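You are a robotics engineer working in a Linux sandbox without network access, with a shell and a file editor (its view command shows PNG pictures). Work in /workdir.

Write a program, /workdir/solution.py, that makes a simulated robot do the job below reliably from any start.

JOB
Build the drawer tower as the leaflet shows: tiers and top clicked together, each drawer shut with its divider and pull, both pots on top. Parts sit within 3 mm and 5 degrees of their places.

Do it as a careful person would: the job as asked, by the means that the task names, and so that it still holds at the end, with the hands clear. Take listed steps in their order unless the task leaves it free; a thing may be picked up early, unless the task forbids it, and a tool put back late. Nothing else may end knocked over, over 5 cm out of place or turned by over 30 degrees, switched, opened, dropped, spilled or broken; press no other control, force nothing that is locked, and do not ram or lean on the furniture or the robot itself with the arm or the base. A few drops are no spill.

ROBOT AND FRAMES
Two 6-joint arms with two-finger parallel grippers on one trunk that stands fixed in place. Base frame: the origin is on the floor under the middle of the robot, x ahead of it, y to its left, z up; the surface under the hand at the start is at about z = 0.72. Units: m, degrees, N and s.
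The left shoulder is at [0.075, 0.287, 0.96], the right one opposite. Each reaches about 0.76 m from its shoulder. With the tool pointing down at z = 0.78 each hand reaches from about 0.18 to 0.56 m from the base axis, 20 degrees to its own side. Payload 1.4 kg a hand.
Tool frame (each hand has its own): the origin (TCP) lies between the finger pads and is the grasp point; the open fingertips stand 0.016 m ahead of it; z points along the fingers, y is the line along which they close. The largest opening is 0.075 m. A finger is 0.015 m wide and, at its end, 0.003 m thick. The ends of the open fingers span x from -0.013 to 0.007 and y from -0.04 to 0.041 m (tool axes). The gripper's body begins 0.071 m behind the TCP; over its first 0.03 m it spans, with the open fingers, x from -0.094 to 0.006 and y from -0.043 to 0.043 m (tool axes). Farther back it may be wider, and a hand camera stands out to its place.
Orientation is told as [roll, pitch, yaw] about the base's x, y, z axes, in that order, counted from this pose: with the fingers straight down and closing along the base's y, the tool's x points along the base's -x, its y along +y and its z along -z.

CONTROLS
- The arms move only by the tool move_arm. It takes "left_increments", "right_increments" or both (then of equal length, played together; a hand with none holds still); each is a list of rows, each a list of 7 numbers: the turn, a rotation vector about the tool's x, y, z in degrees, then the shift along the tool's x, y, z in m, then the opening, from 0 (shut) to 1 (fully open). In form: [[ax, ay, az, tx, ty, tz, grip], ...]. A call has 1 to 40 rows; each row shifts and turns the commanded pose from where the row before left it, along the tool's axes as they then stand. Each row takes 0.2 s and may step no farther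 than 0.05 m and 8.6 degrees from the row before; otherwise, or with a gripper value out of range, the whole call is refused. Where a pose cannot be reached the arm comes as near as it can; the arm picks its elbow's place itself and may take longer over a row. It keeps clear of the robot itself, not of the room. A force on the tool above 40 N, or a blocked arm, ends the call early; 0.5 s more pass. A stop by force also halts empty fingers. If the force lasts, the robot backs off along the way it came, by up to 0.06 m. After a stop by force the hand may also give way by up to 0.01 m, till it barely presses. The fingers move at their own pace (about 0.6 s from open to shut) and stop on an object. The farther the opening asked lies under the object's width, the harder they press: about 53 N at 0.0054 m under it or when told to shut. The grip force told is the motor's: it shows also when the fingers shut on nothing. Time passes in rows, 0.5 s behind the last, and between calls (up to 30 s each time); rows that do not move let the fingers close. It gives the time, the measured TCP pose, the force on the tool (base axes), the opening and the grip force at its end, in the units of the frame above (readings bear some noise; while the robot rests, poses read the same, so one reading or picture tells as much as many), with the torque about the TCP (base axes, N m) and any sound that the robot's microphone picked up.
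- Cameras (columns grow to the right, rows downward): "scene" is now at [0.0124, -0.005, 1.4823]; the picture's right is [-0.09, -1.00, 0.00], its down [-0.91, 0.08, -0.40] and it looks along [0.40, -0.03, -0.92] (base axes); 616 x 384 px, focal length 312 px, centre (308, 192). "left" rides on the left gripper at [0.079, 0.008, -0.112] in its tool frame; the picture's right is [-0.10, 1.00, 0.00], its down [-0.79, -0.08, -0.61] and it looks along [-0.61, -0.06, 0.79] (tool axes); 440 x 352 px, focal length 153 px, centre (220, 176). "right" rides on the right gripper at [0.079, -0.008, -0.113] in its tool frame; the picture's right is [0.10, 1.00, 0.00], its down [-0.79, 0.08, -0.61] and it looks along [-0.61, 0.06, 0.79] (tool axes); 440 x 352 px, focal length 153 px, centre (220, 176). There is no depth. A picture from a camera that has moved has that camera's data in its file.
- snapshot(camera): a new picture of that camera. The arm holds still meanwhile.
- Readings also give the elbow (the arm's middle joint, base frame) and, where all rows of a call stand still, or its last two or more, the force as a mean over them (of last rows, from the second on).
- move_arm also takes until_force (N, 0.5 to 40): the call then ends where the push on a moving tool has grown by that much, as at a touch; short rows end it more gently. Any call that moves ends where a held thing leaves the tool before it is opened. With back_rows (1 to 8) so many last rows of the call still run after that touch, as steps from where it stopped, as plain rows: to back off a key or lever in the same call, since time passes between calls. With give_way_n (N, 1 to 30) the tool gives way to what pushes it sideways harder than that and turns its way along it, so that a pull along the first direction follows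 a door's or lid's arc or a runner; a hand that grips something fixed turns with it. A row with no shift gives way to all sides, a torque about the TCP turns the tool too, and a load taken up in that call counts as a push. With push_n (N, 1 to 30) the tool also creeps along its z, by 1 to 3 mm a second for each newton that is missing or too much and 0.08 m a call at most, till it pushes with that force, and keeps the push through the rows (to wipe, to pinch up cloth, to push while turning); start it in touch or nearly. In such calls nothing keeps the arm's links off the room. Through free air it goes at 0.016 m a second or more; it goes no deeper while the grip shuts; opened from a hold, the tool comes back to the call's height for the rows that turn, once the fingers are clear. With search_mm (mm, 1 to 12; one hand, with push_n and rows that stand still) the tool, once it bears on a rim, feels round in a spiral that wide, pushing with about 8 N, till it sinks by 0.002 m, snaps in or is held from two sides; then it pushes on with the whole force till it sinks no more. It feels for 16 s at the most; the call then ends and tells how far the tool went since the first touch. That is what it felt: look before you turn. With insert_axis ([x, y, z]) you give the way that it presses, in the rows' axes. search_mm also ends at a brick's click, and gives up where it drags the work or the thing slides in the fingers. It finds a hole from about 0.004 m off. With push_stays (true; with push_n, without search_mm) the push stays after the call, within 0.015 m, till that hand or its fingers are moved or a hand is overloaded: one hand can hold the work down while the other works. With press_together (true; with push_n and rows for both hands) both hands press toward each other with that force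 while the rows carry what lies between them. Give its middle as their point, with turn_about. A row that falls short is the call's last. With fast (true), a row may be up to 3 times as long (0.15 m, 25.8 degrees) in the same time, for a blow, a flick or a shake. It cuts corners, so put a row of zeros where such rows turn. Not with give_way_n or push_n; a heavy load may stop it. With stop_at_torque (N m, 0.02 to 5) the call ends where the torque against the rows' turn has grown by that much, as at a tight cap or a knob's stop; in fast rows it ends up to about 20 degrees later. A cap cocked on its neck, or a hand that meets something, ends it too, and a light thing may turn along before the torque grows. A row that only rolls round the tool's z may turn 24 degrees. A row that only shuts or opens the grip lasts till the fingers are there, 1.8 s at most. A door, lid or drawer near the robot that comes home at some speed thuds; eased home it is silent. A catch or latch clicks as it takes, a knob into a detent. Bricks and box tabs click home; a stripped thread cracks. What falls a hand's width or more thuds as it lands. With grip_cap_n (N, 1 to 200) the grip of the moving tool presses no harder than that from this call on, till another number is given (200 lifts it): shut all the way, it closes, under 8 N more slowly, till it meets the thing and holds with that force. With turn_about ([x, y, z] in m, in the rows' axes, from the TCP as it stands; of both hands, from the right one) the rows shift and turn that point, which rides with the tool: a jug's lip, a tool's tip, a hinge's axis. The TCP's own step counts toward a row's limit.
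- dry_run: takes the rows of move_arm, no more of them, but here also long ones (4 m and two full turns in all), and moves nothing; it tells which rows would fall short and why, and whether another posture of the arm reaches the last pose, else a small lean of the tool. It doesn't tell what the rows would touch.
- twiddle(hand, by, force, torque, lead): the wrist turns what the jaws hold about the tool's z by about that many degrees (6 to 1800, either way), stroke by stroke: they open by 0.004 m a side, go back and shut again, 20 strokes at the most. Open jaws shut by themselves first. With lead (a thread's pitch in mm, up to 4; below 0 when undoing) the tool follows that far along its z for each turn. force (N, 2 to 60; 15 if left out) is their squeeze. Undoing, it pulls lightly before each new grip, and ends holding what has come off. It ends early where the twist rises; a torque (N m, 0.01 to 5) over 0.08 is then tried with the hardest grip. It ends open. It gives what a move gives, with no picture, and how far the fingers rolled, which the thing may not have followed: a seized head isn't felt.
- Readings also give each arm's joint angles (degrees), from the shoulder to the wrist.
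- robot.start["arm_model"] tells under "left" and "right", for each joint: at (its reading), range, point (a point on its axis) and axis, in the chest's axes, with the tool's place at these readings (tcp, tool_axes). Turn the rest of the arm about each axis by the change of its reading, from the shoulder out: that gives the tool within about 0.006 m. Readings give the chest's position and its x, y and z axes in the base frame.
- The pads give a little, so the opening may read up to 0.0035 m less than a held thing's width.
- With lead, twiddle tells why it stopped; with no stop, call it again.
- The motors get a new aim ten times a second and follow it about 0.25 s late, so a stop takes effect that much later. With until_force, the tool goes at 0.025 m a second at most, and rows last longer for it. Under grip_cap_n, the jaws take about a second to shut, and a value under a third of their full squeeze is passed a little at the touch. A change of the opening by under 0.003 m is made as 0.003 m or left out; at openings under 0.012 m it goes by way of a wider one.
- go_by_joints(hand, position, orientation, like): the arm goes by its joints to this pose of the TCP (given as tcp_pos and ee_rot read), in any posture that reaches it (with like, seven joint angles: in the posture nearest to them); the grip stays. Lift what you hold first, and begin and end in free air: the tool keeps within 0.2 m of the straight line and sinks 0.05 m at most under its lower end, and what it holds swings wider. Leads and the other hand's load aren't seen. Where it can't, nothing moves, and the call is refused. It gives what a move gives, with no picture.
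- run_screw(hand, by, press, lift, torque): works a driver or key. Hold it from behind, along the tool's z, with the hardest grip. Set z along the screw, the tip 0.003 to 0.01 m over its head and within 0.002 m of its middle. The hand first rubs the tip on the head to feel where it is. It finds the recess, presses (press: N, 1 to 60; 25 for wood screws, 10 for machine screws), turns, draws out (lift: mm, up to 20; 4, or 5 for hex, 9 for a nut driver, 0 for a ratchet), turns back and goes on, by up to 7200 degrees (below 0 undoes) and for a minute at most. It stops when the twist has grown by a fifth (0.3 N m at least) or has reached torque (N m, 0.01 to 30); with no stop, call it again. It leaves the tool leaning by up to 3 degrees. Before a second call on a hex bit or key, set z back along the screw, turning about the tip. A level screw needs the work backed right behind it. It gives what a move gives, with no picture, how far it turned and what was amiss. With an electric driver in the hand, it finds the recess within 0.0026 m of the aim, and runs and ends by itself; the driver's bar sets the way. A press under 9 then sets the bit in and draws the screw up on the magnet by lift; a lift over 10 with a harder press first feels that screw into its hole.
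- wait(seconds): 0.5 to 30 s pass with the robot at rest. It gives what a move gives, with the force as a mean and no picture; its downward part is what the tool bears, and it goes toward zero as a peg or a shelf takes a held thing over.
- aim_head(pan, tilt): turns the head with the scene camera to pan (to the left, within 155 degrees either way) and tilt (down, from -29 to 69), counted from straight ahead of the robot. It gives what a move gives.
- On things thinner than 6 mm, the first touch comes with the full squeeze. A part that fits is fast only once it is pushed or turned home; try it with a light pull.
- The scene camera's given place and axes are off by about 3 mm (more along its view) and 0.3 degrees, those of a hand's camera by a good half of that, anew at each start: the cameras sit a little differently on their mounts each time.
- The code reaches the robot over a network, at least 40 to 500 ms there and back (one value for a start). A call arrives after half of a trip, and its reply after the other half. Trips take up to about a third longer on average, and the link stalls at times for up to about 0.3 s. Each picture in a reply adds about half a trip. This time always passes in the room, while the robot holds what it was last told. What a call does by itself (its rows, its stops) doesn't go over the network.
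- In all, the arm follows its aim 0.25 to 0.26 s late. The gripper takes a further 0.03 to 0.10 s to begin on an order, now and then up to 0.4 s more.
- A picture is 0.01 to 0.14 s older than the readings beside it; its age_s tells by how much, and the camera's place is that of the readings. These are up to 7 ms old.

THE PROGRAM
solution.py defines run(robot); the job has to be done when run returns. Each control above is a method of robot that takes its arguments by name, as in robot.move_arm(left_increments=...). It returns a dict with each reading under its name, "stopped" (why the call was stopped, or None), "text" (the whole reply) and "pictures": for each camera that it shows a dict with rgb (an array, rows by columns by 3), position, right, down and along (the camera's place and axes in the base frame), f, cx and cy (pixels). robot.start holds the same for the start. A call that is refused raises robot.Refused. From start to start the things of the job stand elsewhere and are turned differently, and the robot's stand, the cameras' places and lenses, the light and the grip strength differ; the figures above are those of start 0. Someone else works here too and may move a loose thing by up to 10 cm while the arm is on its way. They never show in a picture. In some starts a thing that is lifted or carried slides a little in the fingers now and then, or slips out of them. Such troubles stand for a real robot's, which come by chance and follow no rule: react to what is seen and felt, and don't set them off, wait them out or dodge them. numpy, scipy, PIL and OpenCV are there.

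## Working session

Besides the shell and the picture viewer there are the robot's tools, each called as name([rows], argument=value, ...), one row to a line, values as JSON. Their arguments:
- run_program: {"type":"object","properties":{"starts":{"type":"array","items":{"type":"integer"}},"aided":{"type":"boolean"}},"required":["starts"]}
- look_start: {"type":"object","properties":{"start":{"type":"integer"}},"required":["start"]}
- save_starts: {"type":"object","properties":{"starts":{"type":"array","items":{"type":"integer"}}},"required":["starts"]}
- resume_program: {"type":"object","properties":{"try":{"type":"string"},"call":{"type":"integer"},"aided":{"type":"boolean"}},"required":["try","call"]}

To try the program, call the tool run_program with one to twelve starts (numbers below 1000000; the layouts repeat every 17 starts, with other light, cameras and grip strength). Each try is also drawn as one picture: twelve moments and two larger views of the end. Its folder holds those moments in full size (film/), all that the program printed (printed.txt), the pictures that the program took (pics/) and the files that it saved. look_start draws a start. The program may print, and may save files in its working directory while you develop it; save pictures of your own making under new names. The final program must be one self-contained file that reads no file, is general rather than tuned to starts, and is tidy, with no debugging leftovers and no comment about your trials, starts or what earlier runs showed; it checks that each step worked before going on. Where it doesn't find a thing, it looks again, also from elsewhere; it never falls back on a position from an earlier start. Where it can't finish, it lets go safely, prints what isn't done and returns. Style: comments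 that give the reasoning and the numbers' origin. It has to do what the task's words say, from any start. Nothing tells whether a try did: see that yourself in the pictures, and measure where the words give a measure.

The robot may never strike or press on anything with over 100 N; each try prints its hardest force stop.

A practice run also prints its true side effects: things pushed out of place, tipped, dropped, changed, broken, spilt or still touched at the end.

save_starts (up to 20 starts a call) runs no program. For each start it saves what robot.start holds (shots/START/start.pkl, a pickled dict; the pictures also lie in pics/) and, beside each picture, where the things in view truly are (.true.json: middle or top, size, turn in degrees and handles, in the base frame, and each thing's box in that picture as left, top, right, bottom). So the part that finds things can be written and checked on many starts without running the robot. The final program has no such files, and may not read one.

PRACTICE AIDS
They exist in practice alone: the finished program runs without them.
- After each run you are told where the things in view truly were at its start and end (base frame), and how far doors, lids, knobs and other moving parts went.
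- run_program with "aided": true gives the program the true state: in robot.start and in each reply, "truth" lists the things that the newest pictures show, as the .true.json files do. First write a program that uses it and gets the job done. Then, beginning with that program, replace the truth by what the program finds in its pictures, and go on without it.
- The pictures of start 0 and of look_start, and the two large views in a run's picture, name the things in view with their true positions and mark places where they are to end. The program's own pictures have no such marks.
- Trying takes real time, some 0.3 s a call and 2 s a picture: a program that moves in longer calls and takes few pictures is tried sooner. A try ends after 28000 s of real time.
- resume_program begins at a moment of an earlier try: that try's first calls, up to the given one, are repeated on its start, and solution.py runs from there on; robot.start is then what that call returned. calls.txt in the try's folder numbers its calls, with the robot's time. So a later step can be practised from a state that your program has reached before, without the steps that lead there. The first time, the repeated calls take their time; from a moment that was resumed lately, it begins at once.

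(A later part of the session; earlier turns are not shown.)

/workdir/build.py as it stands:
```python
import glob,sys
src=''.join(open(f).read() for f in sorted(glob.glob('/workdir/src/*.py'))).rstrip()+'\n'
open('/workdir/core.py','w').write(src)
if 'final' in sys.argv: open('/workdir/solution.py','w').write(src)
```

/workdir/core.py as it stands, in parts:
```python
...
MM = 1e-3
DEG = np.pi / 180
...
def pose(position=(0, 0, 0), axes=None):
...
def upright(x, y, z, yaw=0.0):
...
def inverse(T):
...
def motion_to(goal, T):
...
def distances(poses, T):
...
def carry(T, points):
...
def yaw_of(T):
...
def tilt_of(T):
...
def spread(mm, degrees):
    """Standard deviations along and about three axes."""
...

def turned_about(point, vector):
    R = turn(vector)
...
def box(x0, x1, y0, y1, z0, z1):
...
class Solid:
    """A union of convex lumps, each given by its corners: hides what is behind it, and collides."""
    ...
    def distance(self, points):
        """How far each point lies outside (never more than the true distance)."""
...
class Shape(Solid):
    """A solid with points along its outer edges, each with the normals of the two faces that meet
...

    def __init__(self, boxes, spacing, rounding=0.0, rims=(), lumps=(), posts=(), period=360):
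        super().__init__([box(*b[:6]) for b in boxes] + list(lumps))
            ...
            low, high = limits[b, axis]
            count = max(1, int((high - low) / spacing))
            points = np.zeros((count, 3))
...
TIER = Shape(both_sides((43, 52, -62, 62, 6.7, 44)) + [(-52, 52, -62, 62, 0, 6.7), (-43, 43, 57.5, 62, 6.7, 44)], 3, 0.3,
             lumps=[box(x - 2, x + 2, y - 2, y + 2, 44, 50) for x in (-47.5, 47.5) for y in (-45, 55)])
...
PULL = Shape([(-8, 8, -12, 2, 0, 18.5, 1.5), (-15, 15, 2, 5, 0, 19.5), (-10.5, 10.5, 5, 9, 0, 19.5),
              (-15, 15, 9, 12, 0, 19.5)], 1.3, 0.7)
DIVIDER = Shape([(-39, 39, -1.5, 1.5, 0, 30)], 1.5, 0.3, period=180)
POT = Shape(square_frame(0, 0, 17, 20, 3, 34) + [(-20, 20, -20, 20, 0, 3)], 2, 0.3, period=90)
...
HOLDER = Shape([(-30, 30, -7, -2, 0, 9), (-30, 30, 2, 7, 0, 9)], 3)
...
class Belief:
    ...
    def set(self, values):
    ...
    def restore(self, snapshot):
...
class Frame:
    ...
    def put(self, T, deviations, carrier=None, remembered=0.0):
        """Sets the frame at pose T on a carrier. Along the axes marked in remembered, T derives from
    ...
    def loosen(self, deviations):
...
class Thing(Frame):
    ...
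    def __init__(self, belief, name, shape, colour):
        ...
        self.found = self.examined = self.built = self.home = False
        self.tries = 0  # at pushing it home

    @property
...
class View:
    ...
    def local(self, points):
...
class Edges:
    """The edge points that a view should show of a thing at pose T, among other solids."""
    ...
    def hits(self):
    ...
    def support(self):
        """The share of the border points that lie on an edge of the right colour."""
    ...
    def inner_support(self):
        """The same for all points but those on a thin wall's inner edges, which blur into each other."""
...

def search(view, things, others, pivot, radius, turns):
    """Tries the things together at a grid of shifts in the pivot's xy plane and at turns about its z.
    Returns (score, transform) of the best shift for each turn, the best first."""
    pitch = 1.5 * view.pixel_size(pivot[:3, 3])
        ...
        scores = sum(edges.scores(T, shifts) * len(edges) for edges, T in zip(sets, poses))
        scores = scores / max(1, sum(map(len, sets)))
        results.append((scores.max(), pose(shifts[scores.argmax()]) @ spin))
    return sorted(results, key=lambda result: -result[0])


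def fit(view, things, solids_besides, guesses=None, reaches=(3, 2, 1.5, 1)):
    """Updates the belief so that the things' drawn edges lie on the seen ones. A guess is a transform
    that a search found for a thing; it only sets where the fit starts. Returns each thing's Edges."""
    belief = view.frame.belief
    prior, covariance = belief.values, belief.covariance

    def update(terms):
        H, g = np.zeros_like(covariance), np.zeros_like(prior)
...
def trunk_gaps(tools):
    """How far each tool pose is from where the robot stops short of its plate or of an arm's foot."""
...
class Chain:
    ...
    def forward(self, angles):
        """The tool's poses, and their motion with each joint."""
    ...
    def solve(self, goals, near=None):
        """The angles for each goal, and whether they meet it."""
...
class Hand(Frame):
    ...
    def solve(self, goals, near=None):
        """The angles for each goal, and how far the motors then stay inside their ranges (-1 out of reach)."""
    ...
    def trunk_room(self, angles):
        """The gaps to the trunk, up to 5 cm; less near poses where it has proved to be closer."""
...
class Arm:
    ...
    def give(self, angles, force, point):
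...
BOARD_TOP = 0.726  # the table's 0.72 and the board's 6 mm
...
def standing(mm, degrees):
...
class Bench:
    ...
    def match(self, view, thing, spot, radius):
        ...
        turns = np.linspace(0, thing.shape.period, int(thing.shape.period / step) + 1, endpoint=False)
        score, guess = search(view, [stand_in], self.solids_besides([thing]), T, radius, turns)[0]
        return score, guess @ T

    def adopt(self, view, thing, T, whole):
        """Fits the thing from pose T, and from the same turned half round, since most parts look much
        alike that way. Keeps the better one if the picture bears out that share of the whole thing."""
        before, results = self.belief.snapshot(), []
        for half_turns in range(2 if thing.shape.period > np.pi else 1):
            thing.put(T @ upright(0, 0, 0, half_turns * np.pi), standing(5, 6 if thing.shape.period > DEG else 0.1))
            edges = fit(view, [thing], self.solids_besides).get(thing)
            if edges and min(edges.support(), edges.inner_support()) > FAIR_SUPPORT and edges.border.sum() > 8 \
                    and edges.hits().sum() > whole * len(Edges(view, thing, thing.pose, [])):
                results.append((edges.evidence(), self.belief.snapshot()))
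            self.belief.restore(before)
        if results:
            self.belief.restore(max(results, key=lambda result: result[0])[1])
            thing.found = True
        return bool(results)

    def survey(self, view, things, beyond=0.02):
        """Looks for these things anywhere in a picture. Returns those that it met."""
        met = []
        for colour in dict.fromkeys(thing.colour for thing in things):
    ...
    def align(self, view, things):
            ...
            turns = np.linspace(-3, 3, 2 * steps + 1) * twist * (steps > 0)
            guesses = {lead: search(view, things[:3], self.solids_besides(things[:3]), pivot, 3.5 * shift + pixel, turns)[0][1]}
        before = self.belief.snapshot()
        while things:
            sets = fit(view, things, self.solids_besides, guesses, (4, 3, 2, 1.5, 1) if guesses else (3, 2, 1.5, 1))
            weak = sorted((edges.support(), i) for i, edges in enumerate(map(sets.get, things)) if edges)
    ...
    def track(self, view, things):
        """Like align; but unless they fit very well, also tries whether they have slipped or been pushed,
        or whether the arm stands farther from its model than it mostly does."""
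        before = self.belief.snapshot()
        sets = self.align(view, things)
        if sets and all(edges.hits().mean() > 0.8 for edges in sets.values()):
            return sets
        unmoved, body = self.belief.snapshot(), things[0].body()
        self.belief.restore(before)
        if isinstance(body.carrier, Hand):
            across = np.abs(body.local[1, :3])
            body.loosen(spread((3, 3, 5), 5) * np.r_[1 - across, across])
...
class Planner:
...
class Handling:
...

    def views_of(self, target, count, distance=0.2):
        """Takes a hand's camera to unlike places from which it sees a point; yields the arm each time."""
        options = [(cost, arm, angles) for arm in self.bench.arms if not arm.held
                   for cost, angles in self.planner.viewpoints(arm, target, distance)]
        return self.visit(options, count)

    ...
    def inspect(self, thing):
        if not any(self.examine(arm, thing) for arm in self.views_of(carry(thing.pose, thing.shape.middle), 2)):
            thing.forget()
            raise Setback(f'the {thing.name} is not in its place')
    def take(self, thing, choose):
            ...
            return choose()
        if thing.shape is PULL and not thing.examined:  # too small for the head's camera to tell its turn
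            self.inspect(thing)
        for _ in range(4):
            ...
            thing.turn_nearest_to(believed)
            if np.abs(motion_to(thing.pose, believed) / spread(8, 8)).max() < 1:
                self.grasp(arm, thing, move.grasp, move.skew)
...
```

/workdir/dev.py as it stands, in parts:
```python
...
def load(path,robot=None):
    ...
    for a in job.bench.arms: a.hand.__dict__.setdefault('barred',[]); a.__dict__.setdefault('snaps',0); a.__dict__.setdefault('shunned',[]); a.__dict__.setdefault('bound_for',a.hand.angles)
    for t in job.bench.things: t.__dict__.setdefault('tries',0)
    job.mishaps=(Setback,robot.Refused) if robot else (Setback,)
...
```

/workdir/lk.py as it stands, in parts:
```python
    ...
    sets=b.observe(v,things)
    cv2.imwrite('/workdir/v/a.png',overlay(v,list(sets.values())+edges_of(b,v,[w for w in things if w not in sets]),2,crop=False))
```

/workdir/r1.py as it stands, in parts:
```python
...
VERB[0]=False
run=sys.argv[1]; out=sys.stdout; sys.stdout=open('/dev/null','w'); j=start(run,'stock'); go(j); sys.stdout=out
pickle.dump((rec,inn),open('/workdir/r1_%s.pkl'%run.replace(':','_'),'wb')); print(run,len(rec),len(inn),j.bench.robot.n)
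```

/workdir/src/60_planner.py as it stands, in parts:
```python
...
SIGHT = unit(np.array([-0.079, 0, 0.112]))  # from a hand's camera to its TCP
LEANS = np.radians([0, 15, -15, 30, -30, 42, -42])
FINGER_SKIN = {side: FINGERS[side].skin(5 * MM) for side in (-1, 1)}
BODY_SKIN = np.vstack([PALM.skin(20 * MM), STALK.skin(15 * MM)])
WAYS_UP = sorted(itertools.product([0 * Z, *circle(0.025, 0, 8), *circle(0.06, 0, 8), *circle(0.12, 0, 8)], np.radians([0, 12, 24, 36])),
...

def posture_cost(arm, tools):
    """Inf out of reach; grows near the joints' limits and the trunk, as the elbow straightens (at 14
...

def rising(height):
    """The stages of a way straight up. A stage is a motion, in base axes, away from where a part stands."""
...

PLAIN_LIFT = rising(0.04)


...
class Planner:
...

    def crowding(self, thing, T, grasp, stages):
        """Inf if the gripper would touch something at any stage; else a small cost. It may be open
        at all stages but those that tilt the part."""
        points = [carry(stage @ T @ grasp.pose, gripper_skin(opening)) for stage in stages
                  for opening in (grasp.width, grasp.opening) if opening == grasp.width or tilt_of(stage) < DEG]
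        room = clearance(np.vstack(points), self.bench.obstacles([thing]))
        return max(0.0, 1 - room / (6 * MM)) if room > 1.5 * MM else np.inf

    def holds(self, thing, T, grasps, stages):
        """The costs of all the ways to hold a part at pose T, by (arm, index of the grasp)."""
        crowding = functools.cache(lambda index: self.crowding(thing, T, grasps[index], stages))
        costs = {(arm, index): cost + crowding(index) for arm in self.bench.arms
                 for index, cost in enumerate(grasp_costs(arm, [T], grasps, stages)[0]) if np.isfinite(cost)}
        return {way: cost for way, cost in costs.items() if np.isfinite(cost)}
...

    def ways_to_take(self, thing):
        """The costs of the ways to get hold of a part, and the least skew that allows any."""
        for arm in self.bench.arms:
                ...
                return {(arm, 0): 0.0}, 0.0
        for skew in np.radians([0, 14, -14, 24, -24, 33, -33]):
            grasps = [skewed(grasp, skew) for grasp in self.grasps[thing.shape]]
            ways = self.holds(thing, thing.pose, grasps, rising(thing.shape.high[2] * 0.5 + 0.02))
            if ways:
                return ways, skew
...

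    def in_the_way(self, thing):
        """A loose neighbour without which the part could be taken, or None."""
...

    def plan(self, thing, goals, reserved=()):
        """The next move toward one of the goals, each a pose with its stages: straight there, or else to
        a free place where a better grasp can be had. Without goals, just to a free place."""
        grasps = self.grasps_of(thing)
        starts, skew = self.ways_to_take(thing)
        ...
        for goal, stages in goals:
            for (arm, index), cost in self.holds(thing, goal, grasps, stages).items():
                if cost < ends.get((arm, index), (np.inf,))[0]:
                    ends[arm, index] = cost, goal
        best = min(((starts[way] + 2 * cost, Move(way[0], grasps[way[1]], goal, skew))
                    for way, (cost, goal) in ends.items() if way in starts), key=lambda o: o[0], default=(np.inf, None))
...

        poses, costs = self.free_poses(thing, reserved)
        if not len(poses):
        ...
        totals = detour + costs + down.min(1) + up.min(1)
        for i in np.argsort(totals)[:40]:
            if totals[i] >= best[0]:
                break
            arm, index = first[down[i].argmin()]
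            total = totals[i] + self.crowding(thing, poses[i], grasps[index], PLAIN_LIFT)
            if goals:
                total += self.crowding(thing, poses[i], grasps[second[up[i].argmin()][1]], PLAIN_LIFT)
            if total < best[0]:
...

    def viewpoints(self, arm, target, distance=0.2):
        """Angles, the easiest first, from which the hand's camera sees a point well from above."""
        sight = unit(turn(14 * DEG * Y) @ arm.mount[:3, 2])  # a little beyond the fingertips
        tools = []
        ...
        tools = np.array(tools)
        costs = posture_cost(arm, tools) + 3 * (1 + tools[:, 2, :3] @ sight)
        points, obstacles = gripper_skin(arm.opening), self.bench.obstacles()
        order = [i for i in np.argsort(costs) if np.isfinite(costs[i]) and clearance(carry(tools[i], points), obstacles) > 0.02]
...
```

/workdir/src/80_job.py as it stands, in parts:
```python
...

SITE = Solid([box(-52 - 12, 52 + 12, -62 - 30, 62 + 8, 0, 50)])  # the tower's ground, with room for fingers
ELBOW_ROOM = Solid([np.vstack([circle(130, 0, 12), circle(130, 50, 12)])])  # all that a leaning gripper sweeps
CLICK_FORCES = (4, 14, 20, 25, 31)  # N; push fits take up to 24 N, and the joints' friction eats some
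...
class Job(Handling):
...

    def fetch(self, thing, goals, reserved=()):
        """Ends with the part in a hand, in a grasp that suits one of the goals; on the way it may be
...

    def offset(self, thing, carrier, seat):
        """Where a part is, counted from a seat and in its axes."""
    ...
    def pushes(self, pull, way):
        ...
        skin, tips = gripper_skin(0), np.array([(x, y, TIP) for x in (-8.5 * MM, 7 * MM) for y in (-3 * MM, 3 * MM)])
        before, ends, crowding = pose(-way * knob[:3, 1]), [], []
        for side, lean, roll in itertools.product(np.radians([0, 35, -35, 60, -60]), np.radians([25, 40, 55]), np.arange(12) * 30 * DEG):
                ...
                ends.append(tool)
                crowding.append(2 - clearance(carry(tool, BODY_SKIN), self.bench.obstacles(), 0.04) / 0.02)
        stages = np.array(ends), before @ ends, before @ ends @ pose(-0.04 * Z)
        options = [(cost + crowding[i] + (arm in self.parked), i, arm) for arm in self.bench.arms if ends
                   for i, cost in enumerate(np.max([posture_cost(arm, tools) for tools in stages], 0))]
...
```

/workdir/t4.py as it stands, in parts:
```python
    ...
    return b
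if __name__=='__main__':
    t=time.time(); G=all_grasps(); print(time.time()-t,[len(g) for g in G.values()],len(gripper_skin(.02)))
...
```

```bash
cd /workdir && cat ed.py; cp -r src src_040 && python3 - <<'E'
from ed import sub
# shapes: short edges get several points
sub('20','def __init__(self, boxes, spacing, rounding=0.0, rims=(), lumps=(), posts=(), period=360):','def __init__(self, boxes, spacing, rounding=0.0, rims=(), lumps=(), posts=(), period=360, fewest=1):')
sub('20','count = max(1, int((high - low) / spacing))','count = max(fewest, int((high - low) / spacing))')
sub('20','DIVIDER = Shape([(-39, 39, -1.5, 1.5, 0, 30)], 1.5, 0.3, period=180)','DIVIDER = Shape([(-39, 39, -1.5, 1.5, 0, 30)], 1.5, 0.3, period=180, fewest=7)  # seen edge on, its ends must count')
sub('25',"        self.tries = 0  # at pushing it home\n","        self.lead = 0.0  # the evidence so far that it does not stand turned half round\n        self.tries = 0  # at pushing it home\n")
# search with a prior
sub('30','''def search(view, things, others, pivot, radius, turns):
    """Tries the things together at a grid of shifts in the pivot's xy plane and at turns about its z.
    Returns (score, transform) of the best shift for each turn, the best first."""''','''def search(view, things, others, pivot, radius, turns, reluctance=0.0):
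    """Tries the things together at a grid of shifts in the pivot's xy plane and at turns about its z;
    the farthest lose the reluctance from their score. Returns the best score and its transform."""''')
sub('30','''        scores = scores / max(1, sum(map(len, sets)))
''','''        scores = scores / max(1, sum(map(len, sets)))
        scores = scores - reluctance * ((shifts ** 2).sum(1) / radius ** 2 + (angle / max(*turns, DEG)) ** 2)
''')
sub('30','    return sorted(results, key=lambda result: -result[0])\n','    return max(results, key=lambda result: result[0])\n')
sub('30','def fit(view, things, solids_besides, guesses=None, reaches=(3, 2, 1.5, 1)):','def fit(view, things, solids_besides, reach, guesses=None):')
sub('30','''    """Updates the belief so that the things' drawn edges lie on the seen ones. A guess is a transform
    that a search found for a thing; it only sets where the fit starts. Returns each thing's Edges."""
''','''    """Updates the belief so that the things' drawn edges lie on the seen ones, sought within a reach (px)
    that shrinks. A guess is a transform that a search found for a thing; it only sets where the fit
    starts. Returns each thing's Edges."""
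''')
sub('30','''    prior, covariance = belief.values, belief.covariance
''','''    prior, covariance = belief.values, belief.covariance
    reaches = [px for px in (6, 4, 3, 2, 1.5, 1) if px <= reach]
''')
sub('50','T, radius, turns)[0]\n','T, radius, turns)\n')
sub('50','''        """Fits the thing from pose T, and from the same turned half round, since most parts look much
        alike that way. Keeps the better one if the picture bears out that share of the whole thing."""
        before, results = self.belief.snapshot(), []
        for half_turns in range(2 if thing.shape.period > np.pi else 1):
            thing.put(T @ upright(0, 0, 0, half_turns * np.pi), standing(5, 6 if thing.shape.period > DEG else 0.1))
            edges = fit(view, [thing], self.solids_besides).get(thing)
            if edges and min(edges.support(), edges.inner_support()) > FAIR_SUPPORT and edges.border.sum() > 8 \\
                    and edges.hits().sum() > whole * len(Edges(view, thing, thing.pose, [])):
                results.append((edges.evidence(), self.belief.snapshot()))
            self.belief.restore(before)
        if results:
            self.belief.restore(max(results, key=lambda result: result[0])[1])
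            thing.found = True
        return bool(results)
''','''        """Fits the thing from pose T, and from the same turned half round, since most parts look much
        alike that way. Keeps the best fit if the picture bears out that share of the whole thing."""
        before, believed, results = self.belief.snapshot(), thing.pose, []
        for half_turns, reach in itertools.product(range(2 if thing.shape.period > np.pi else 1), (3, 6)):
            thing.put(T @ upright(0, 0, 0, half_turns * np.pi), standing(5, 6 if thing.shape.period > DEG else 0.1))
            if edges := fit(view, [thing], self.solids_besides, reach).get(thing):
                fair = min(edges.support(), edges.inner_support()) > FAIR_SUPPORT and edges.border.sum() > 8 \\
                    and edges.hits().sum() > whole * len(Edges(view, thing, thing.pose, []))
                as_before = thing.found and alongside(thing.pose, believed, 15, 15)
                results.append((edges.evidence() + as_before * thing.lead, half_turns, fair, self.belief.snapshot()))
            self.belief.restore(before)
        evidence, half_turns, fair, snapshot = max(results, key=lambda result: result[0], default=(0, 0, False, None))
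        if fair:
            self.belief.restore(snapshot)
            thing.found = True
            thing.lead = evidence - max((result[0] for result in results if result[1] != half_turns), default=evidence)
        return fair
''')
sub('10','''def turned_about(point, vector):''','''def alongside(T, other, mm, degrees):
    return (np.abs(motion_to(T, other)) < spread(mm, degrees)).all()


def turned_about(point, vector):''')
sub('70','if np.abs(motion_to(thing.pose, believed) / spread(8, 8)).max() < 1:','if alongside(thing.pose, believed, 8, 8):')
sub('50','''            guesses = {lead: search(view, things[:3], self.solids_besides(things[:3]), pivot, 3.5 * shift + pixel, turns)[0][1]}
''','''            others = self.solids_besides(things[:3])
            guesses = {lead: search(view, things[:3], others, pivot, 3.5 * shift + pixel, turns, 0.06)[1]}
''')
sub('50','sets = fit(view, things, self.solids_besides, guesses, (4, 3, 2, 1.5, 1) if guesses else (3, 2, 1.5, 1))','sets = fit(view, things, self.solids_besides, 4 if guesses else 3, guesses)')
sub('50','''        """Like align; but unless they fit very well, also tries whether they have slipped or been pushed,
        or whether the arm stands farther from its model than it mostly does."""
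        before = self.belief.snapshot()
        sets = self.align(view, things)
        if sets and all(edges.hits().mean() > 0.8 for edges in sets.values()):
            return sets
        unmoved, body = self.belief.snapshot(), things[0].body()
        self.belief.restore(before)
        if isinstance(body.carrier, Hand):
''','''        """Like align; but also tries whether a held part has slipped. Unless standing parts fit very well, it
        tries whether they have been pushed, or the arm stands farther from its model than it mostly does."""
        before, body = self.belief.snapshot(), things[0].body()
        sets = self.align(view, things)
        if sets and not body.carrier and all(edges.hits().mean() > 0.8 for edges in sets.values()):
            return sets
        unmoved = self.belief.snapshot()
        self.belief.restore(before)
        if body.carrier:
''')
E
sed -i "s/for t in job.bench.things: t.__dict__.setdefault('tries',0)/for t in job.bench.things: t.__dict__.setdefault('tries',0); t.__dict__.setdefault('lead',0)/" dev.py
python3 build.py; python3 rp.py 40:243 stock 36 | tail -3;  python3 rp.py 40:244 s5 189 | tail -7
```

```text
def sub(path, old, new, count=1):
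    path=[p for p in __import__('glob').glob('/workdir/src/%s*'%path)][0] if path[0].isdigit() else path
    s=open(path).read()
    assert s.count(old)>=1, (path, old)
    assert count!=1 or s.count(old)==1, (path, old, s.count(old))
    open(path,'w').write(s.replace(old,new))
== checkpoint b35 call 35 t=97 real 4
Setback: a straight move fell short
diverged at 36: move_arm for snapshot
== checkpoint s6 call 173 t=330 real 3
STEP divider [ 0.49  -0.311] n=174
  look 176 0.0s 
SETBACK n=180 a straight move fell short ['advance', 'build_in', 'fetch', 'take', 'grasp', 'settle', 'slide']
== checkpoint b180 call 180 t=340 real 4
Setback: a straight move fell short
diverged at 182: go_by_joints for snapshot
```

```bash
cd /workdir && python3 lk.py 40:244 b215 215 | tail -2 | cut -c1-250; python3 lk.py 40:244 b255 255 | tail -1| cut -c1-250; python3 - <<'E'
from rp import *
j=start('40:243','stock',34); go(j); print(yaw_of(j.bench.tiers[0].pose)/DEG,j.bench.tiers[0].lead)
E
```

```text
  look 215 0.2s teal_tier:105/0.93/0.95 drawer:103/0.76/0.84 divider:72/0.93/0.89 pink_tier:167/0.95/0.95 drawer:76/0.99/0.93 purple_tier:47/1.00/1.00
  look 255 0.3s teal_tier:171/0.92/0.96 divider:63/0.98/0.92 pink_tier:166/0.86/0.90 drawer:75/1.00/0.88 LOST:purple_tier
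  look 21 0.0s purple_tier:164/0.96/0.90 teal_tier:70/0.83/0.73
 grasp drawer right  [-8. 58. 31.] x [1. 0. 0.] w 2.2 n=24
 put_down drawer [ 0.297 -0.364]
  look 26 0.5s drawer:134/0.91/0.90
  look 31 0.3s top_tray:35/0.80/0.79 drawer:159/0.99/0.76
  look 34 0.1s 
end
14.272511676725536 36.83365888089105
```

```bash
cd /workdir && cat > r8.py <<'E'
from lk import *
j=start(sys.argv[1],sys.argv[2]); b=j.bench; v=view_at(j,sys.argv[1],int(sys.argv[3])); VERB[0]=False
arm=next(a for a in b.arms if a.held); t=arm.held; b.observe(v,b.tower()); L0=t.local; ims=[]
for dx in range(-2,10,2):
    s=b.belief.snapshot()
    t.put(arm.hand.pose@pose(np.array([dx,0,0])*MM)@L0,spread((1,.3,1),(.3,1,.3)),arm.hand)
    sc=Edges(v,t,t.pose,b.solids_besides([t]),300).scores(t.pose,np.zeros((1,3)))[0]
    e=fit(v,[t],b.solids_besides,1.5)[t]
    print(dx,'%.2f %.0f %.2f %.2f %d'%(sc,e.evidence(),e.support(),e.hits().mean(),len(e)),(motion_to(t.local,L0)/SC).round(1)); ims.append(overlay(v,[e],5))
    b.belief.restore(s)
sheet(ims,6,'/workdir/v/a.png')
s=b.belief.snapshot(); across=np.abs(t.local[1,:3]); t.loosen(spread((3, 3, 5), 5) * np.r_[1 - across, across]); e=b.align(v,[t])[t]; print('%.0f'%e.evidence(),(motion_to(t.local,L0)/SC).round(1))
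E
python3 r8.py 40:244 b215 215
```

```text
-2 0.79 71 0.91 0.88 114 [-1.4 -0.   0.2 -0.  -0.4  0.1]
0 0.74 74 0.97 0.92 109 [ 0.6 -0.   0.2 -0.  -0.3  0.1]
2 0.71 72 0.96 0.91 107 [ 1.8 -0.   0.  -0.   0.1  0.1]
4 0.77 85 1.00 1.00 105 [ 4.2 -0.   0.1 -0.  -0.1  0.1]
6 0.76 84 1.00 0.98 108 [ 5.7 -0.   0.  -0.   0.3  0.1]
8 0.73 82 0.99 0.95 110 [ 7.9 -0.   0.  -0.   0.1  0.1]
66 [-1.9 -0.  -0.8  0.  -4.8  0. ]
```

View /workdir/v/a.png

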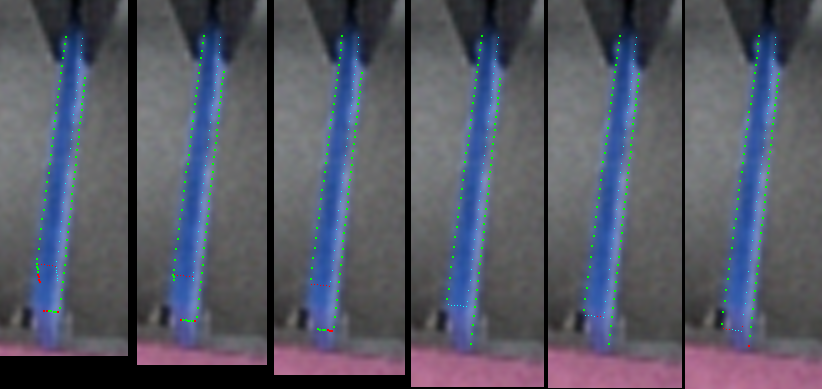

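```bash
cd /workdir && python3 - <<'E'
from ed import sub
sub('20',', period=360, fewest=1):',', period=360):')
sub('20','count = max(fewest, ','count = max(1, ')
sub('20',', period=180, fewest=7)  # seen edge on, its ends must count',', period=180)')
sub('50','''        """Like align; but also tries whether a held part has slipped. Unless standing parts fit very well, it
        tries whether they have been pushed, or the arm stands farther from its model than it mostly does."""
''','''        """Like align; but unless they fit very well, also tries whether they have slipped or been pushed,
        or whether the arm stands farther from its model than it mostly does."""
''')
sub('50','if sets and not body.carrier and all(','if sets and all(')

# side view of a divider
sub('70','''    def views_of(self, target, count, distance=0.2):
        """Takes a hand's camera to unlike places from which it sees a point; yields the arm each time."""
        options = [(cost, arm, angles) for arm in self.bench.arms if not arm.held
                   for cost, angles in self.planner.viewpoints(arm, target, distance)]
''','''    def views_of(self, target, count, distance=0.2, face=None):
        """Takes a hand's camera to unlike places from which it sees a point; yields the arm each time."""
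        options = [(cost, arm, angles) for arm in self.bench.arms if not arm.held
                   for cost, angles in self.planner.viewpoints(arm, target, distance, face)]
''')
sub('70','''        if not any(self.examine(arm, thing) for arm in self.views_of(carry(thing.pose, thing.shape.middle), 2)):
''','''        face = thing.pose[:3, 1] if thing.shape is DIVIDER else None
        if not any(self.examine(arm, thing) for arm in self.views_of(carry(thing.pose, thing.shape.middle), 2, face=face)):
''')
sub('70','''        if thing.shape is PULL and not thing.examined:  # too small for the head's camera to tell its turn
''','''        # A pull is too small for the head's camera to tell its turn; the hand that takes a divider sees it edge on.
        if thing.shape in (PULL, DIVIDER) and not thing.examined:
''')
sub('60','''    def viewpoints(self, arm, target, distance=0.2):
        """Angles, the easiest first, from which the hand's camera sees a point well from above."""
''','''    def viewpoints(self, arm, target, distance, face=None):
        """Angles, with their costs, from which the hand's camera sees a point well from above, and
        a face with this normal not edge on."""
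''')
sub('60','''        costs = posture_cost(arm, tools) + 3 * (1 + tools[:, 2, :3] @ sight)
''','''        sights = tools[:, :3, :3] @ sight
        costs = posture_cost(arm, tools) + 3 * (1 + sights[:, 2])
        if face is not None:
            costs += 10 * np.maximum(0.45 - np.abs(sights @ face), 0)
''')

# skid
sub('60','''def rising(height):''','''def skid(arm, tool):
    """How far the soft arm lets the fingertips skid aside for each mm that it aims below what they touch."""
    angles = arm.hand.solve([tool])[0][0]
    motion = arm.chain.forward(angles)[1][:3] @ arm.give(angles, 1, carry(tool, TIP * Z))
    return motion / motion[2]


def rising(height):''')
sub('60','''            for (arm, index), cost in self.holds(thing, goal, grasps, stages).items():
''','''            for (arm, index), cost in self.holds(thing, goal, grasps, stages).items():
                if thing.shape is PULL:  # it rides 2.5 mm on the wall before it drops, with 2 mm to spare along it
                    cost += min((skid(arm, goal @ grasps[index].pose) @ goal[:3, 0] / 0.4) ** 2, 4)
''')

# blockers
sub('60','''    def crowding(self, thing, T, grasp, stages):
        """Inf if the gripper would touch something at any stage; else a small cost. It may be open
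        at all stages but those that tilt the part."""
        points = [carry(stage @ T @ grasp.pose, gripper_skin(opening)) for stage in stages
                  for opening in (grasp.width, grasp.opening) if opening == grasp.width or tilt_of(stage) < DEG]
        room = clearance(np.vstack(points), self.bench.obstacles([thing]))
        return max(0.0, 1 - room / (6 * MM)) if room > 1.5 * MM else np.inf

    def holds(self, thing, T, grasps, stages):
        """The costs of all the ways to hold a part at pose T, by (arm, index of the grasp)."""
        crowding = functools.cache(lambda index: self.crowding(thing, T, grasps[index], stages))
        costs = {(arm, index): cost + crowding(index) for arm in self.bench.arms
''','''    def holds(self, thing, T, grasps, stages, obstacles=None):
        """The costs of all the ways to hold a part at pose T, by (arm, index of the grasp)."""
        obstacles = obstacles or self.bench.obstacles([thing])
        crowded = functools.cache(lambda index: crowding(T, grasps[index], stages, obstacles))
        costs = {(arm, index): cost + crowded(index) for arm in self.bench.arms
''')
sub('60','''def posture_cost(arm, tools):''','''def crowding(T, grasp, stages, obstacles):
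    """Inf if the gripper would touch something at any stage of holding a part at pose T; else a small
    cost. It may be open at all stages but those that tilt the part."""
    points = [carry(stage @ T @ grasp.pose, gripper_skin(opening)) for stage in stages
              for opening in (grasp.width, grasp.opening) if opening == grasp.width or tilt_of(stage) < DEG]
    room = clearance(np.vstack(points), obstacles)
    return max(0.0, 1 - room / (6 * MM)) if room > 1.5 * MM else np.inf


def posture_cost(arm, tools):''')
sub('60','''    def ways_to_take(self, thing):
''','''    def ways_to_take(self, thing, obstacles=None):
''')
sub('60','''        for skew in np.radians([0, 14, -14, 24, -24, 33, -33]):
            grasps = [skewed(grasp, skew) for grasp in self.grasps[thing.shape]]
            ways = self.holds(thing, thing.pose, grasps, rising(thing.shape.high[2] * 0.5 + 0.02))
''','''        for skew in SKEWS:
            grasps = [skewed(grasp, skew) for grasp in self.grasps[thing.shape]]
            ways = self.holds(thing, thing.pose, grasps, taking(thing), obstacles)
''')
sub('60','''PLAIN_LIFT = rising(0.04)
''','''def taking(thing):
    return rising(thing.shape.high[2] / 2 + 0.02)


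PLAIN_LIFT = rising(0.04)
''')
sub('60','''LEANS = np.radians([0, 15, -15, 30, -30, 42, -42])
''','''LEANS = np.radians([0, 15, -15, 30, -30, 42, -42])
SKEWS = np.radians([0, 14, -14, 24, -24, 33, -33])
''')
s=open('src/60_planner.py').read()
a=s.index('    def in_the_way(self, thing):'); b=s.index('    def plan(self')
sub('60',s[a:b],'''    def in_the_way(self, thing, staying):
        """One of the fewest loose neighbours without which the part could be taken, or None."""
        movable = [other for other in self.bench.loose() if other is not thing and other not in staying
                   and other.shape is not DIVIDER and distances(other.pose, thing.pose) < 0.35]
        options, obstacles = [], self.bench.obstacles([thing, *movable])
        for skew in SKEWS:
            grasps = [skewed(grasp, skew) for grasp in self.grasps[thing.shape]]
            for (_, index), cost in self.holds(thing, thing.pose, grasps, taking(thing), obstacles).items():
                met = [other for other in movable if np.isinf(crowding(thing.pose, grasps[index], taking(thing), [other.solid]))]
                options.append((cost + 4 * len(met) + 6 * abs(skew), met))
        met = min(options, key=lambda option: option[0], default=(0, []))[1]
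        return max(met, key=lambda other: len(self.ways_to_take(other)[0]), default=None)

''')
sub('60','''    def plan(self, thing, goals, reserved=()):
        """The next move toward one of the goals, each a pose with its stages: straight there, or else to
        a free place where a better grasp can be had. Without goals, just to a free place."""
''','''    def plan(self, thing, goals, tower, reserved=()):
        """The next move toward one of the goals, each a pose with its stages: straight there, or else to
        a free place where a better grasp can be had. Without goals, just to a free place, from which
        it can be taken again once the tower stands."""
''')
sub('60','poses, costs = self.free_poses(thing, reserved)','poses, costs = self.free_poses(thing, [tower, *reserved])')
sub('60','''        for i in np.argsort(totals)[:40]:
''','''        obstacles = self.bench.obstacles([thing]) + [tower] * (not goals)
        for i in np.argsort(totals)[:60]:
''')
sub('60','self.crowding(thing, poses[i], grasps[index], PLAIN_LIFT)','crowding(poses[i], grasps[index], PLAIN_LIFT, obstacles)')
sub('60','self.crowding(thing, poses[i], grasps[second[up[i].argmin()][1]], PLAIN_LIFT)','crowding(poses[i], grasps[second[up[i].argmin()][1]], PLAIN_LIFT, obstacles)')
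sub('80','''SITE = Solid([box(-52 - 12, 52 + 12, -62 - 30, 62 + 8, 0, 50)])  # the tower's ground, with room for fingers
''','''SITE = Solid([box(-52 - 12, 52 + 12, -62 - 30, 62 + 8, 0, 155)])  # the tower, with room for fingers
''')
s=open('src/80_job.py').read()
a=s.index('    def fetch(self'); b=s.index('    def offset(self')
sub('80',s[a:b],'''    def cut_off(self):
        """The parts that no hand could take beside the finished tower."""
        fixed, ways = self.bench.fixed, self.planner.ways_to_take
        return [thing for thing in self.bench.loose() if thing is not self.bench.tiers[0]
                and distances(thing.pose, self.site) < 0.3 and not ways(thing, [*fixed, (SITE, self.site, None)])[0]]

    def fetch(self, thing, goals, waiting=()):
        """Ends with the part in a hand, in a grasp that suits one of the goals; on the way it may be
        put down and taken anew. Without goals, any place will do that leaves room for the waiting parts."""
        for arm in self.bench.arms:
            if arm.held not in (None, thing):
                self.clear_away(arm.held)
        reserved = [(ELBOW_ROOM, other.pose, None) for other in waiting]
        for _ in range(7):
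            move = self.take(thing, lambda: self.planner.plan(thing, goals, (SITE, self.site, None), reserved))
            if move is None:
                neighbour = self.planner.in_the_way(thing, waiting) or next(iter(self.blockers(self.site)), None)
                if len(waiting) > 1 or neighbour in (None, thing, *waiting):
                    break
                self.clear_away(neighbour, [*waiting, thing])
            elif not goals or any(move.goal is goal for goal, _ in goals):
                return move
            else:
                self.put_down(move.arm, move.goal)
        raise Setback(f'there is no way to grasp the {thing.name}')

    def clear_away(self, thing, waiting=()):
        move = self.fetch(thing, [], waiting)
        self.put_down(move.arm, move.goal)

    def set_base(self, base):
        for in_the_way in (lambda: self.blockers(self.site), self.cut_off):
            for thing in in_the_way():
                self.clear_away(thing)
        move = self.fetch(base, [(self.site, PLAIN_LIFT)])
        self.put_down(move.arm, move.goal)
        base.built = True

''')
sub('80','''        before, ends, crowding = pose(''','''        before, ends, nearness = pose(''')
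sub('80','crowding.append(2 - ','nearness.append(2 - ')
sub('80','cost + crowding[i] +','cost + nearness[i] +')
E
python3 build.py; sed -n 1,200p t16.py | head -40
```

```text
from lk import *
import core
j=start('38:227','b301'); b=j.bench; v=view_at(j,'38:227',301); T=b.tower(); s0=b.belief.snapshot()
for k,size in ((0,.6),(3,.6),(10,.6),(10,.1),(40,.01)):
    core.SIZE_NOISE=size*MM
    h=v.frame.carrier; sl=h.slot[12:18]; b.belief.covariance[sl,sl]+=(k*UNEXPLAINED)**2
    p=inverse(v.frame.pose)@T[0].pose
    sets=fit(v,T,b.solids_besides,None); print(k,[(nm(t),e.border.sum(),len(e),'%.2f %.2f'%(e.support(),e.hits().mean())) for t,e in sets.items()],(motion_to(v.frame.pose@p,T[0].pose)/SC).round(1),b.belief.values[sl]/DEG)
    e=sets[T[0]]; m=e.misses()[0]; g=e.weights>.04; print('   rms',np.sqrt((m[g]**2).mean()),g.mean(),'border',np.sqrt((m[g&e.border]**2).mean()))
    b.belief.restore(s0)
```

```bash
cd /workdir && python3 - <<'E'
from ed import sub
sub('80','''    def set_base(self, base):
        for in_the_way in''','''    def set_base(self, base):
        for pull in self.bench.pulls:
            if pull.found and not pull.examined:
                self.inspect(pull)
        for in_the_way in''')
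E
python3 build.py; cat > t24.py <<'E'
# the job on paper: t24.py layouts [seed]
from t4 import *
import core
from multiprocessing import Pool
class Paper(Job):
    def __init__(s,b): s.bench=b; s.planner=Planner(b); s.site=None; s.log=[]; s.parked=set()
    def inspect(s,t): t.examined=True
    def take(s,t,choose):
        m=choose()
        if m:
            s.now=t; s.log.append('%s:%s%s'%(t.name.split()[-1][:3] if t.shape is not TIER else t.name[:3],m.arm.side[0].upper(),'~%d'%(abs(m.skew)/DEG+.5) if m.skew else ''))
            if t.shape is PULL and m.goal[2,3]>.73: s.log[-1]+='(%.1f)'%(skid(m.arm,m.goal@m.grasp.pose)@m.goal[:3,0])
        return m
    def put_down(s,arm,goal): s.now.put(goal,standing(1,1)); s.log[-1]+='v'
def shuffle(b,rng):
    for t in b.things:
        if t.shape is DIVIDER: continue
        for k in range(30):
            T=upright(*(t.pose[:2,3]+rng.normal(0,.015,2)),BOARD_TOP,rng.uniform(0,7))
            if clearance(carry(T,t.shape.outline)+1e-2*Z,b.obstacles([t]))>.009 and min(s.distance(carry(inverse(P),carry(T,t.shape.outline))).min() for s,P,_ in b.obstacles([t]))>.012 and b.off_board(T[:3,3])<-.015 and T[0,3]>.186: t.put(T,standing(1,1)); break
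def one(a):
    s,seed=a; b=true_bench(s); t0=time.time()
    if seed: shuffle(b,np.random.default_rng(seed*100+s))
    b.fixed+=[(HOLDER,d.pose,'wood') for d in b.dividers]
    j=Paper(b); j.choose_site()
    try:
        j.set_base(b.tiers[0]); j.log.append('|')
        while (step:=j.next_step()):
            things,c,joint=step; t=j.nearest(things); seat=c.pose@joint.seat
            j.fetch(t,[(T,joint.stages(c,side)) for T in alike(t,seat) for side in (1,-1)]); t.put(seat,joint.play,c); t.built=True
        for p in b.pulls: j.pushes(p,.02)
        ok='ok'
    except Setback as e: ok='FAIL %s'%e; pickle.dump(j.bench.things[0].pose,open('/dev/null','wb'))
    return '%d/%d %s %.0fs %s'%(s,seed,ok,time.time()-t0,' '.join(l for l in j.log if l[-1] not in 'RL' or ok!='ok' and l is j.log[-1]))
if __name__=='__main__':
    for r in Pool(2).imap(one,[(s,k) for k in eval(sys.argv[2]) for s in eval(sys.argv[1])]): print(r,flush=True)
E
time python3 t24.py 'range(17)' '[0]'
```

```text
0/0 ok 41s dra:Rv pot:Lv pur:Lv | pul:Rv pul:R(0.0) pul:R(0.0) dra:Lv pul:R(-0.0)
1/0 ok 46s dra:Rv pot:Lv pur:Lv | cup:Rv pul:Rv pul:R(0.0) dra:Lv pul:R(0.0) pul:R(-0.0)
2/0 ok 38s dra:Rv pur:Lv | pul:R(0.1) pul:R(-0.1) dra:Lv pul:R(-0.2) tra:R~14
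3/0 ok 41s dra:Rv pot:Lv pur:Rv | pul:R(-0.2) pul:R(0.0) dra:Lv pul:R(-0.2)
4/0 ok 39s dra:Rv pul:Lv pur:Lv | pul:R(0.2) pul:R(-0.0) pul:R(-0.2)
5/0 ok 40s dra:Rv pur:Lv | pul:R(-0.0) dra:Rv pul:R(-0.2) pul:R(-0.0)
6/0 ok 39s dra:Rv pur:Rv | pul:R(-0.0) pul:R(0.0) pul:R(-0.2) pot:L~14
7/0 FAIL there is no way to grasp the pull 25s dra:Rv pur:Lv | dra:Lv pul:R(0.0) pul:R(0.0) dra:Lv dra:L
8/0 ok 39s dra:Rv pot:Rv pur:Rv | pul:R(0.1) pul:R(0.1) pul:R(-0.0)
9/0 ok 38s dra:Rv pur:Lv | pul:R(0.1) pul:R(0.0) dra:Lv pul:R(0.0)
10/0 ok 38s dra:Rv pot:Lv pur:Lv | pul:R(0.0) pul:R(-0.0) pul:R(-0.0)
11/0 ok 40s dra:Rv pur:Lv | dra:Lv pul:R(-0.2) pul:R(-0.0) pul:R(0.0)
12/0 ok 46s dra:Rv pul:Rv pur:Lv | pul:R(0.2) pul:R(0.0) dra:Lv pul:R(-0.0)
13/0 ok 42s dra:Rv pot:Rv pur:Rv | pul:R(-0.2) dra:Lv pul:R(0.0) pul:R(-0.0)
14/0 ok 41s dra:Rv pul:Lv pul:Rv pur:Lv | pul:R(-0.0) pul:R(-0.0) pul:R(0.0)
15/0 ok 31s dra:Rv pot:Rv pur:Rv | pul:R(-0.0) pul:R(-0.1) pul:R(-0.1) div:R~14 tra:Rv
16/0 ok 48s dra:Rv cup:Rv tra:Rv pul:Lv pur:Lv | pul:R(0.0) dra:Lv pul:Rv pul:R(0.0) dra:Lv pul:R(0.0)
real	5m56.829s
user	11m8.076s
sys	0m0.793s
```

```bash
cd /workdir && cat > t25.py <<'E'
from t24 import *
import t24
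J=[]
_c=Paper.choose_site
def c(s): J.append(s); _c(s)
Paper.choose_site=c
print(one((int(sys.argv[1]),int(sys.argv[2])))); j=J[0]; b=j.bench; t=j.nearest(j.next_step()[0]) if b.tiers[0].built else None
print(j.site[:2,3],[(x.name,x.pose[:2,3],round(yaw_of(x.pose)/DEG)) for x in b.loose()])
for ob in ([*b.fixed],[*b.fixed,(SITE,j.site,None)],None):
    w,k=j.planner.ways_to_take(t,ob); print(t.pose[:2,3],k/DEG,[(a.side,j.planner.grasps[t.shape][i].pose[:3,0].round(1),round(c,1)) for (a,i),c in w.items()][:4])
things,c,joint=j.next_step(); seat=c.pose@joint.seat
print(j.planner.in_the_way(t,[]),j.planner.plan(t,[],(SITE,j.site,None)),[len(j.planner.holds(t,T,j.planner.grasps[t.shape],joint.stages(c,side))) for T in alike(t,seat) for side in (1,-1)])
E
python3 t25.py 7 0
```

```text
7/0 FAIL there is no way to grasp the pull 26s dra:Rv pur:Lv | dra:Lv pul:R(0.0) pul:R(0.0) dra:Lv dra:L
[ 0.34 -0.02] [('top tray', array([ 0.463, -0.112]), 98), ('clip pot', array([0.257, 0.106]), -82), ('pen cup', array([ 0.215, -0.197]), 2), ('divider', array([ 0.485, -0.28 ]), -90), ('pull', array([ 0.186, -0.317]), -33)]
[ 0.186 -0.317] 0.0 []
[ 0.186 -0.317] 0.0 []
[ 0.186 -0.317] 0.0 []
None None [22, 24]
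```

```bash
cd /workdir && cat > t26.py <<'E'
from t4 import *
import core
b=true_bench(7); t=min(b.pulls,key=lambda p:p.pose[0,3]); b.fixed+=[(HOLDER,d.pose,'wood') for d in b.dividers]
L=np.radians([0,15,-15,30,-30,42,-42,55,-55,68,-68]); R=[]
for depth in (15,11,8):
  G=pinches(PULL,(0,0,19),X,24,depth,leans=L,gaps=(5,))+pinches(PULL,(0,-8.5,19),Y,16,depth,leans=L,gaps=(5,))+pinches(PULL,(0,7,19),Y,30,depth,leans=L,gaps=(5,))
  for skew in (0,14,-14,24,-24,33,-33):
    for g0 in G:
      g=skewed(g0,skew*DEG); st=taking(t)
      for arm in b.arms:
        tools=np.array([s@t.pose@g.pose for s in st]); a,m=arm.hand.solve(tools); r=arm.hand.trunk_room(a)
        if m.min()>-.5:
            P=np.vstack([carry(s@t.pose@g.pose,gripper_skin(o)) for s in st for o in (g.width,g.opening)]); c=clearance(P,b.fixed)/MM
            R.append((min(m.min()/DEG-5,r.min()/MM-1,a[:,2].min()/DEG-27,3*(c-1.5)),arm.side,depth,skew,g0.width,'lean %.0f'%(np.arcsin(g0.pose[2,0])/DEG),g0.pose[:3,0].round(1),'m %.0f r %.0f c %.1f'%(m.min()/DEG,r.min()/MM,c),(a[0]/DEG).round()))
for r in sorted(R,key=lambda r:-r[0])[:16]: print(*r[1:])
print(b.arms[1].chain.limits.T/DEG)
E
python3 t26.py; grep -E 'STEP pull|grasp pull' runs/040_start245/log.txt
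```

```text
right 11 14 0.024 lean 30 [-0.9  0.   0.5] m 38 r 1 c 2.3 [-11.  42. 127.  44.  93.  19.]
right 8 24 0.024 lean 30 [-0.9  0.   0.5] m 33 r 0 c 2.1 [ -5.  45. 124.  49.  98.  24.]
right 8 14 0.024 lean 15 [-1.   0.   0.3] m 34 r -0 c 5.4 [ -8.  28. 141.  31.  96.  25.]
right 8 0 0.024 lean 42 [-0.7  0.   0.7] m 31 r 2 c 1.2 [-22.  50. 120.  52.  83.   9.]
right 11 14 0.024 lean 15 [-1.   0.   0.3] m 34 r -0 c 2.4 [ -8.  29. 141.  31.  96.  25.]
right 15 0 0.024 lean 30 [-0.9  0.   0.5] m 42 r -1 c 2.7 [-21.  40. 131.  39.  84.  11.]
right 8 0 0.024 lean 30 [-0.9  0.   0.5] m 41 r -1 c 9.7 [-21.  39. 131.  40.  84.  11.]
right 11 0 0.024 lean 30 [-0.9  0.   0.5] m 42 r -1 c 6.7 [-21.  39. 131.  40.  84.  11.]
right 8 14 0.024 lean 30 [-0.9  0.   0.5] m 37 r -2 c 5.3 [-11.  42. 127.  45.  93.  19.]
right 8 24 0.024 lean 15 [-1.   0.   0.3] m 39 r -4 c 1.8 [ -1.  33. 136.  37. 103.  32.]
right 11 -14 0.03 lean 30 [ 0.  -0.9  0.5] m 40 r -5 c 1.7 [ 17.  41. 132.  41.  97. -34.]
right 8 0 0.024 lean 15 [-1.   0.   0.3] m 30 r -5 c 10.4 [-18.  24. 145.  26.  87.  14.]
right 11 0 0.024 lean 15 [-1.   0.   0.3] m 30 r -5 c 7.4 [-18.  25. 145.  25.  87.  14.]
right 8 -14 0.03 lean 30 [ 0.  -0.9  0.5] m 40 r -5 c 4.7 [ 17.  40. 132.  42.  97. -34.]
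right 15 0 0.024 lean 15 [-1.   0.   0.3] m 30 r -5 c 3.4 [-18.  26. 146.  24.  87.  14.]
right 8 -14 0.024 lean 30 [-0.9  0.   0.5] m 41 r -6 c 5.3 [-30.  39. 133.  38.  75.   3.]
[[-148.  -88.    2.  -88.    2. -118.]
 [ 173.  118.  175.   88.  178.  118.]]
STEP pull [ 0.318 -0.205] n=77
 grasp pull right  [ 0.  0. 20.] x [-1.  0.  0.] w 23.8 n=85
STEP pull [ 0.288 -0.26 ] n=163
 grasp pull right  [ 0.  0. 20.] x [-1.  0.  0.] w 23.4 n=171
STEP pull [ 0.181 -0.319] n=260
 grasp pull right  [ 8.  0. 21.] x [-0.9  0.   0.5] w 23.4 n=271
 grasp pull right  [ 0.  0. 20.] x [-1.  0.  0.] w 23.8 n=283
```

```bash
cd /workdir && cat > t26.py <<'E'
# best trunk room for a lone pull, by yaw and place
from t4 import *
from multiprocessing import Pool
b=true_bench(7); t=b.pulls[0]
L=np.radians([15,-15,30,-30,42,-42]); R=[]
old=[g for g in all_grasps()[PULL] if g.opening-g.width<.012]
new=pinches(PULL,(0,0,19),X,24,10,(-6,6),L,(5,))+pinches(PULL,(0,-8.5,19),Y,16,10,(-4,),L,(5,))+pinches(PULL,(0,7,19),Y,30,10,(-5,5),L,(5,))
print(len(old),len(new)); st=taking(t)
def best(G,T):
    out=-30
    for skew in SKEWS:
      for g0 in G:
        g=skewed(g0,skew); tools=np.array([s@T@g.pose for s in st])
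        if trunk_gaps(tools).min()/MM<out-8 or np.isinf(crowding(T,g,st,b.fixed)): continue
        for arm in b.arms:
            a,m=arm.hand.solve(tools)
            if m.min()>5*DEG and a[:,2].min()>27*DEG: out=max(out,arm.hand.trunk_room(a).min()/MM)
    return out
def one(a): 
    T=upright(.186,a[0],BOARD_TOP,a[1]*DEG); return '%3.0f/%-3.0f'%(best(old,T),best(new,T))
for y in (-.317,-.2): print(y,*Pool(2).map(one,[(y,w) for w in range(-33,320,30)]))
E
time python3 t26.py
```

```text
33 55
-0.317  -1/4    16/20    4/9     6/10   22/26   11/11   -1/4    16/20    4/9     5/9    20/25   10/11 
-0.2  -0/5    16/20    4/9     6/10   22/26   12/11   -0/5    16/20    4/9     5/9    20/25   11/11 
real	0m2.363s
user	0m3.725s
sys	0m0.164s
```

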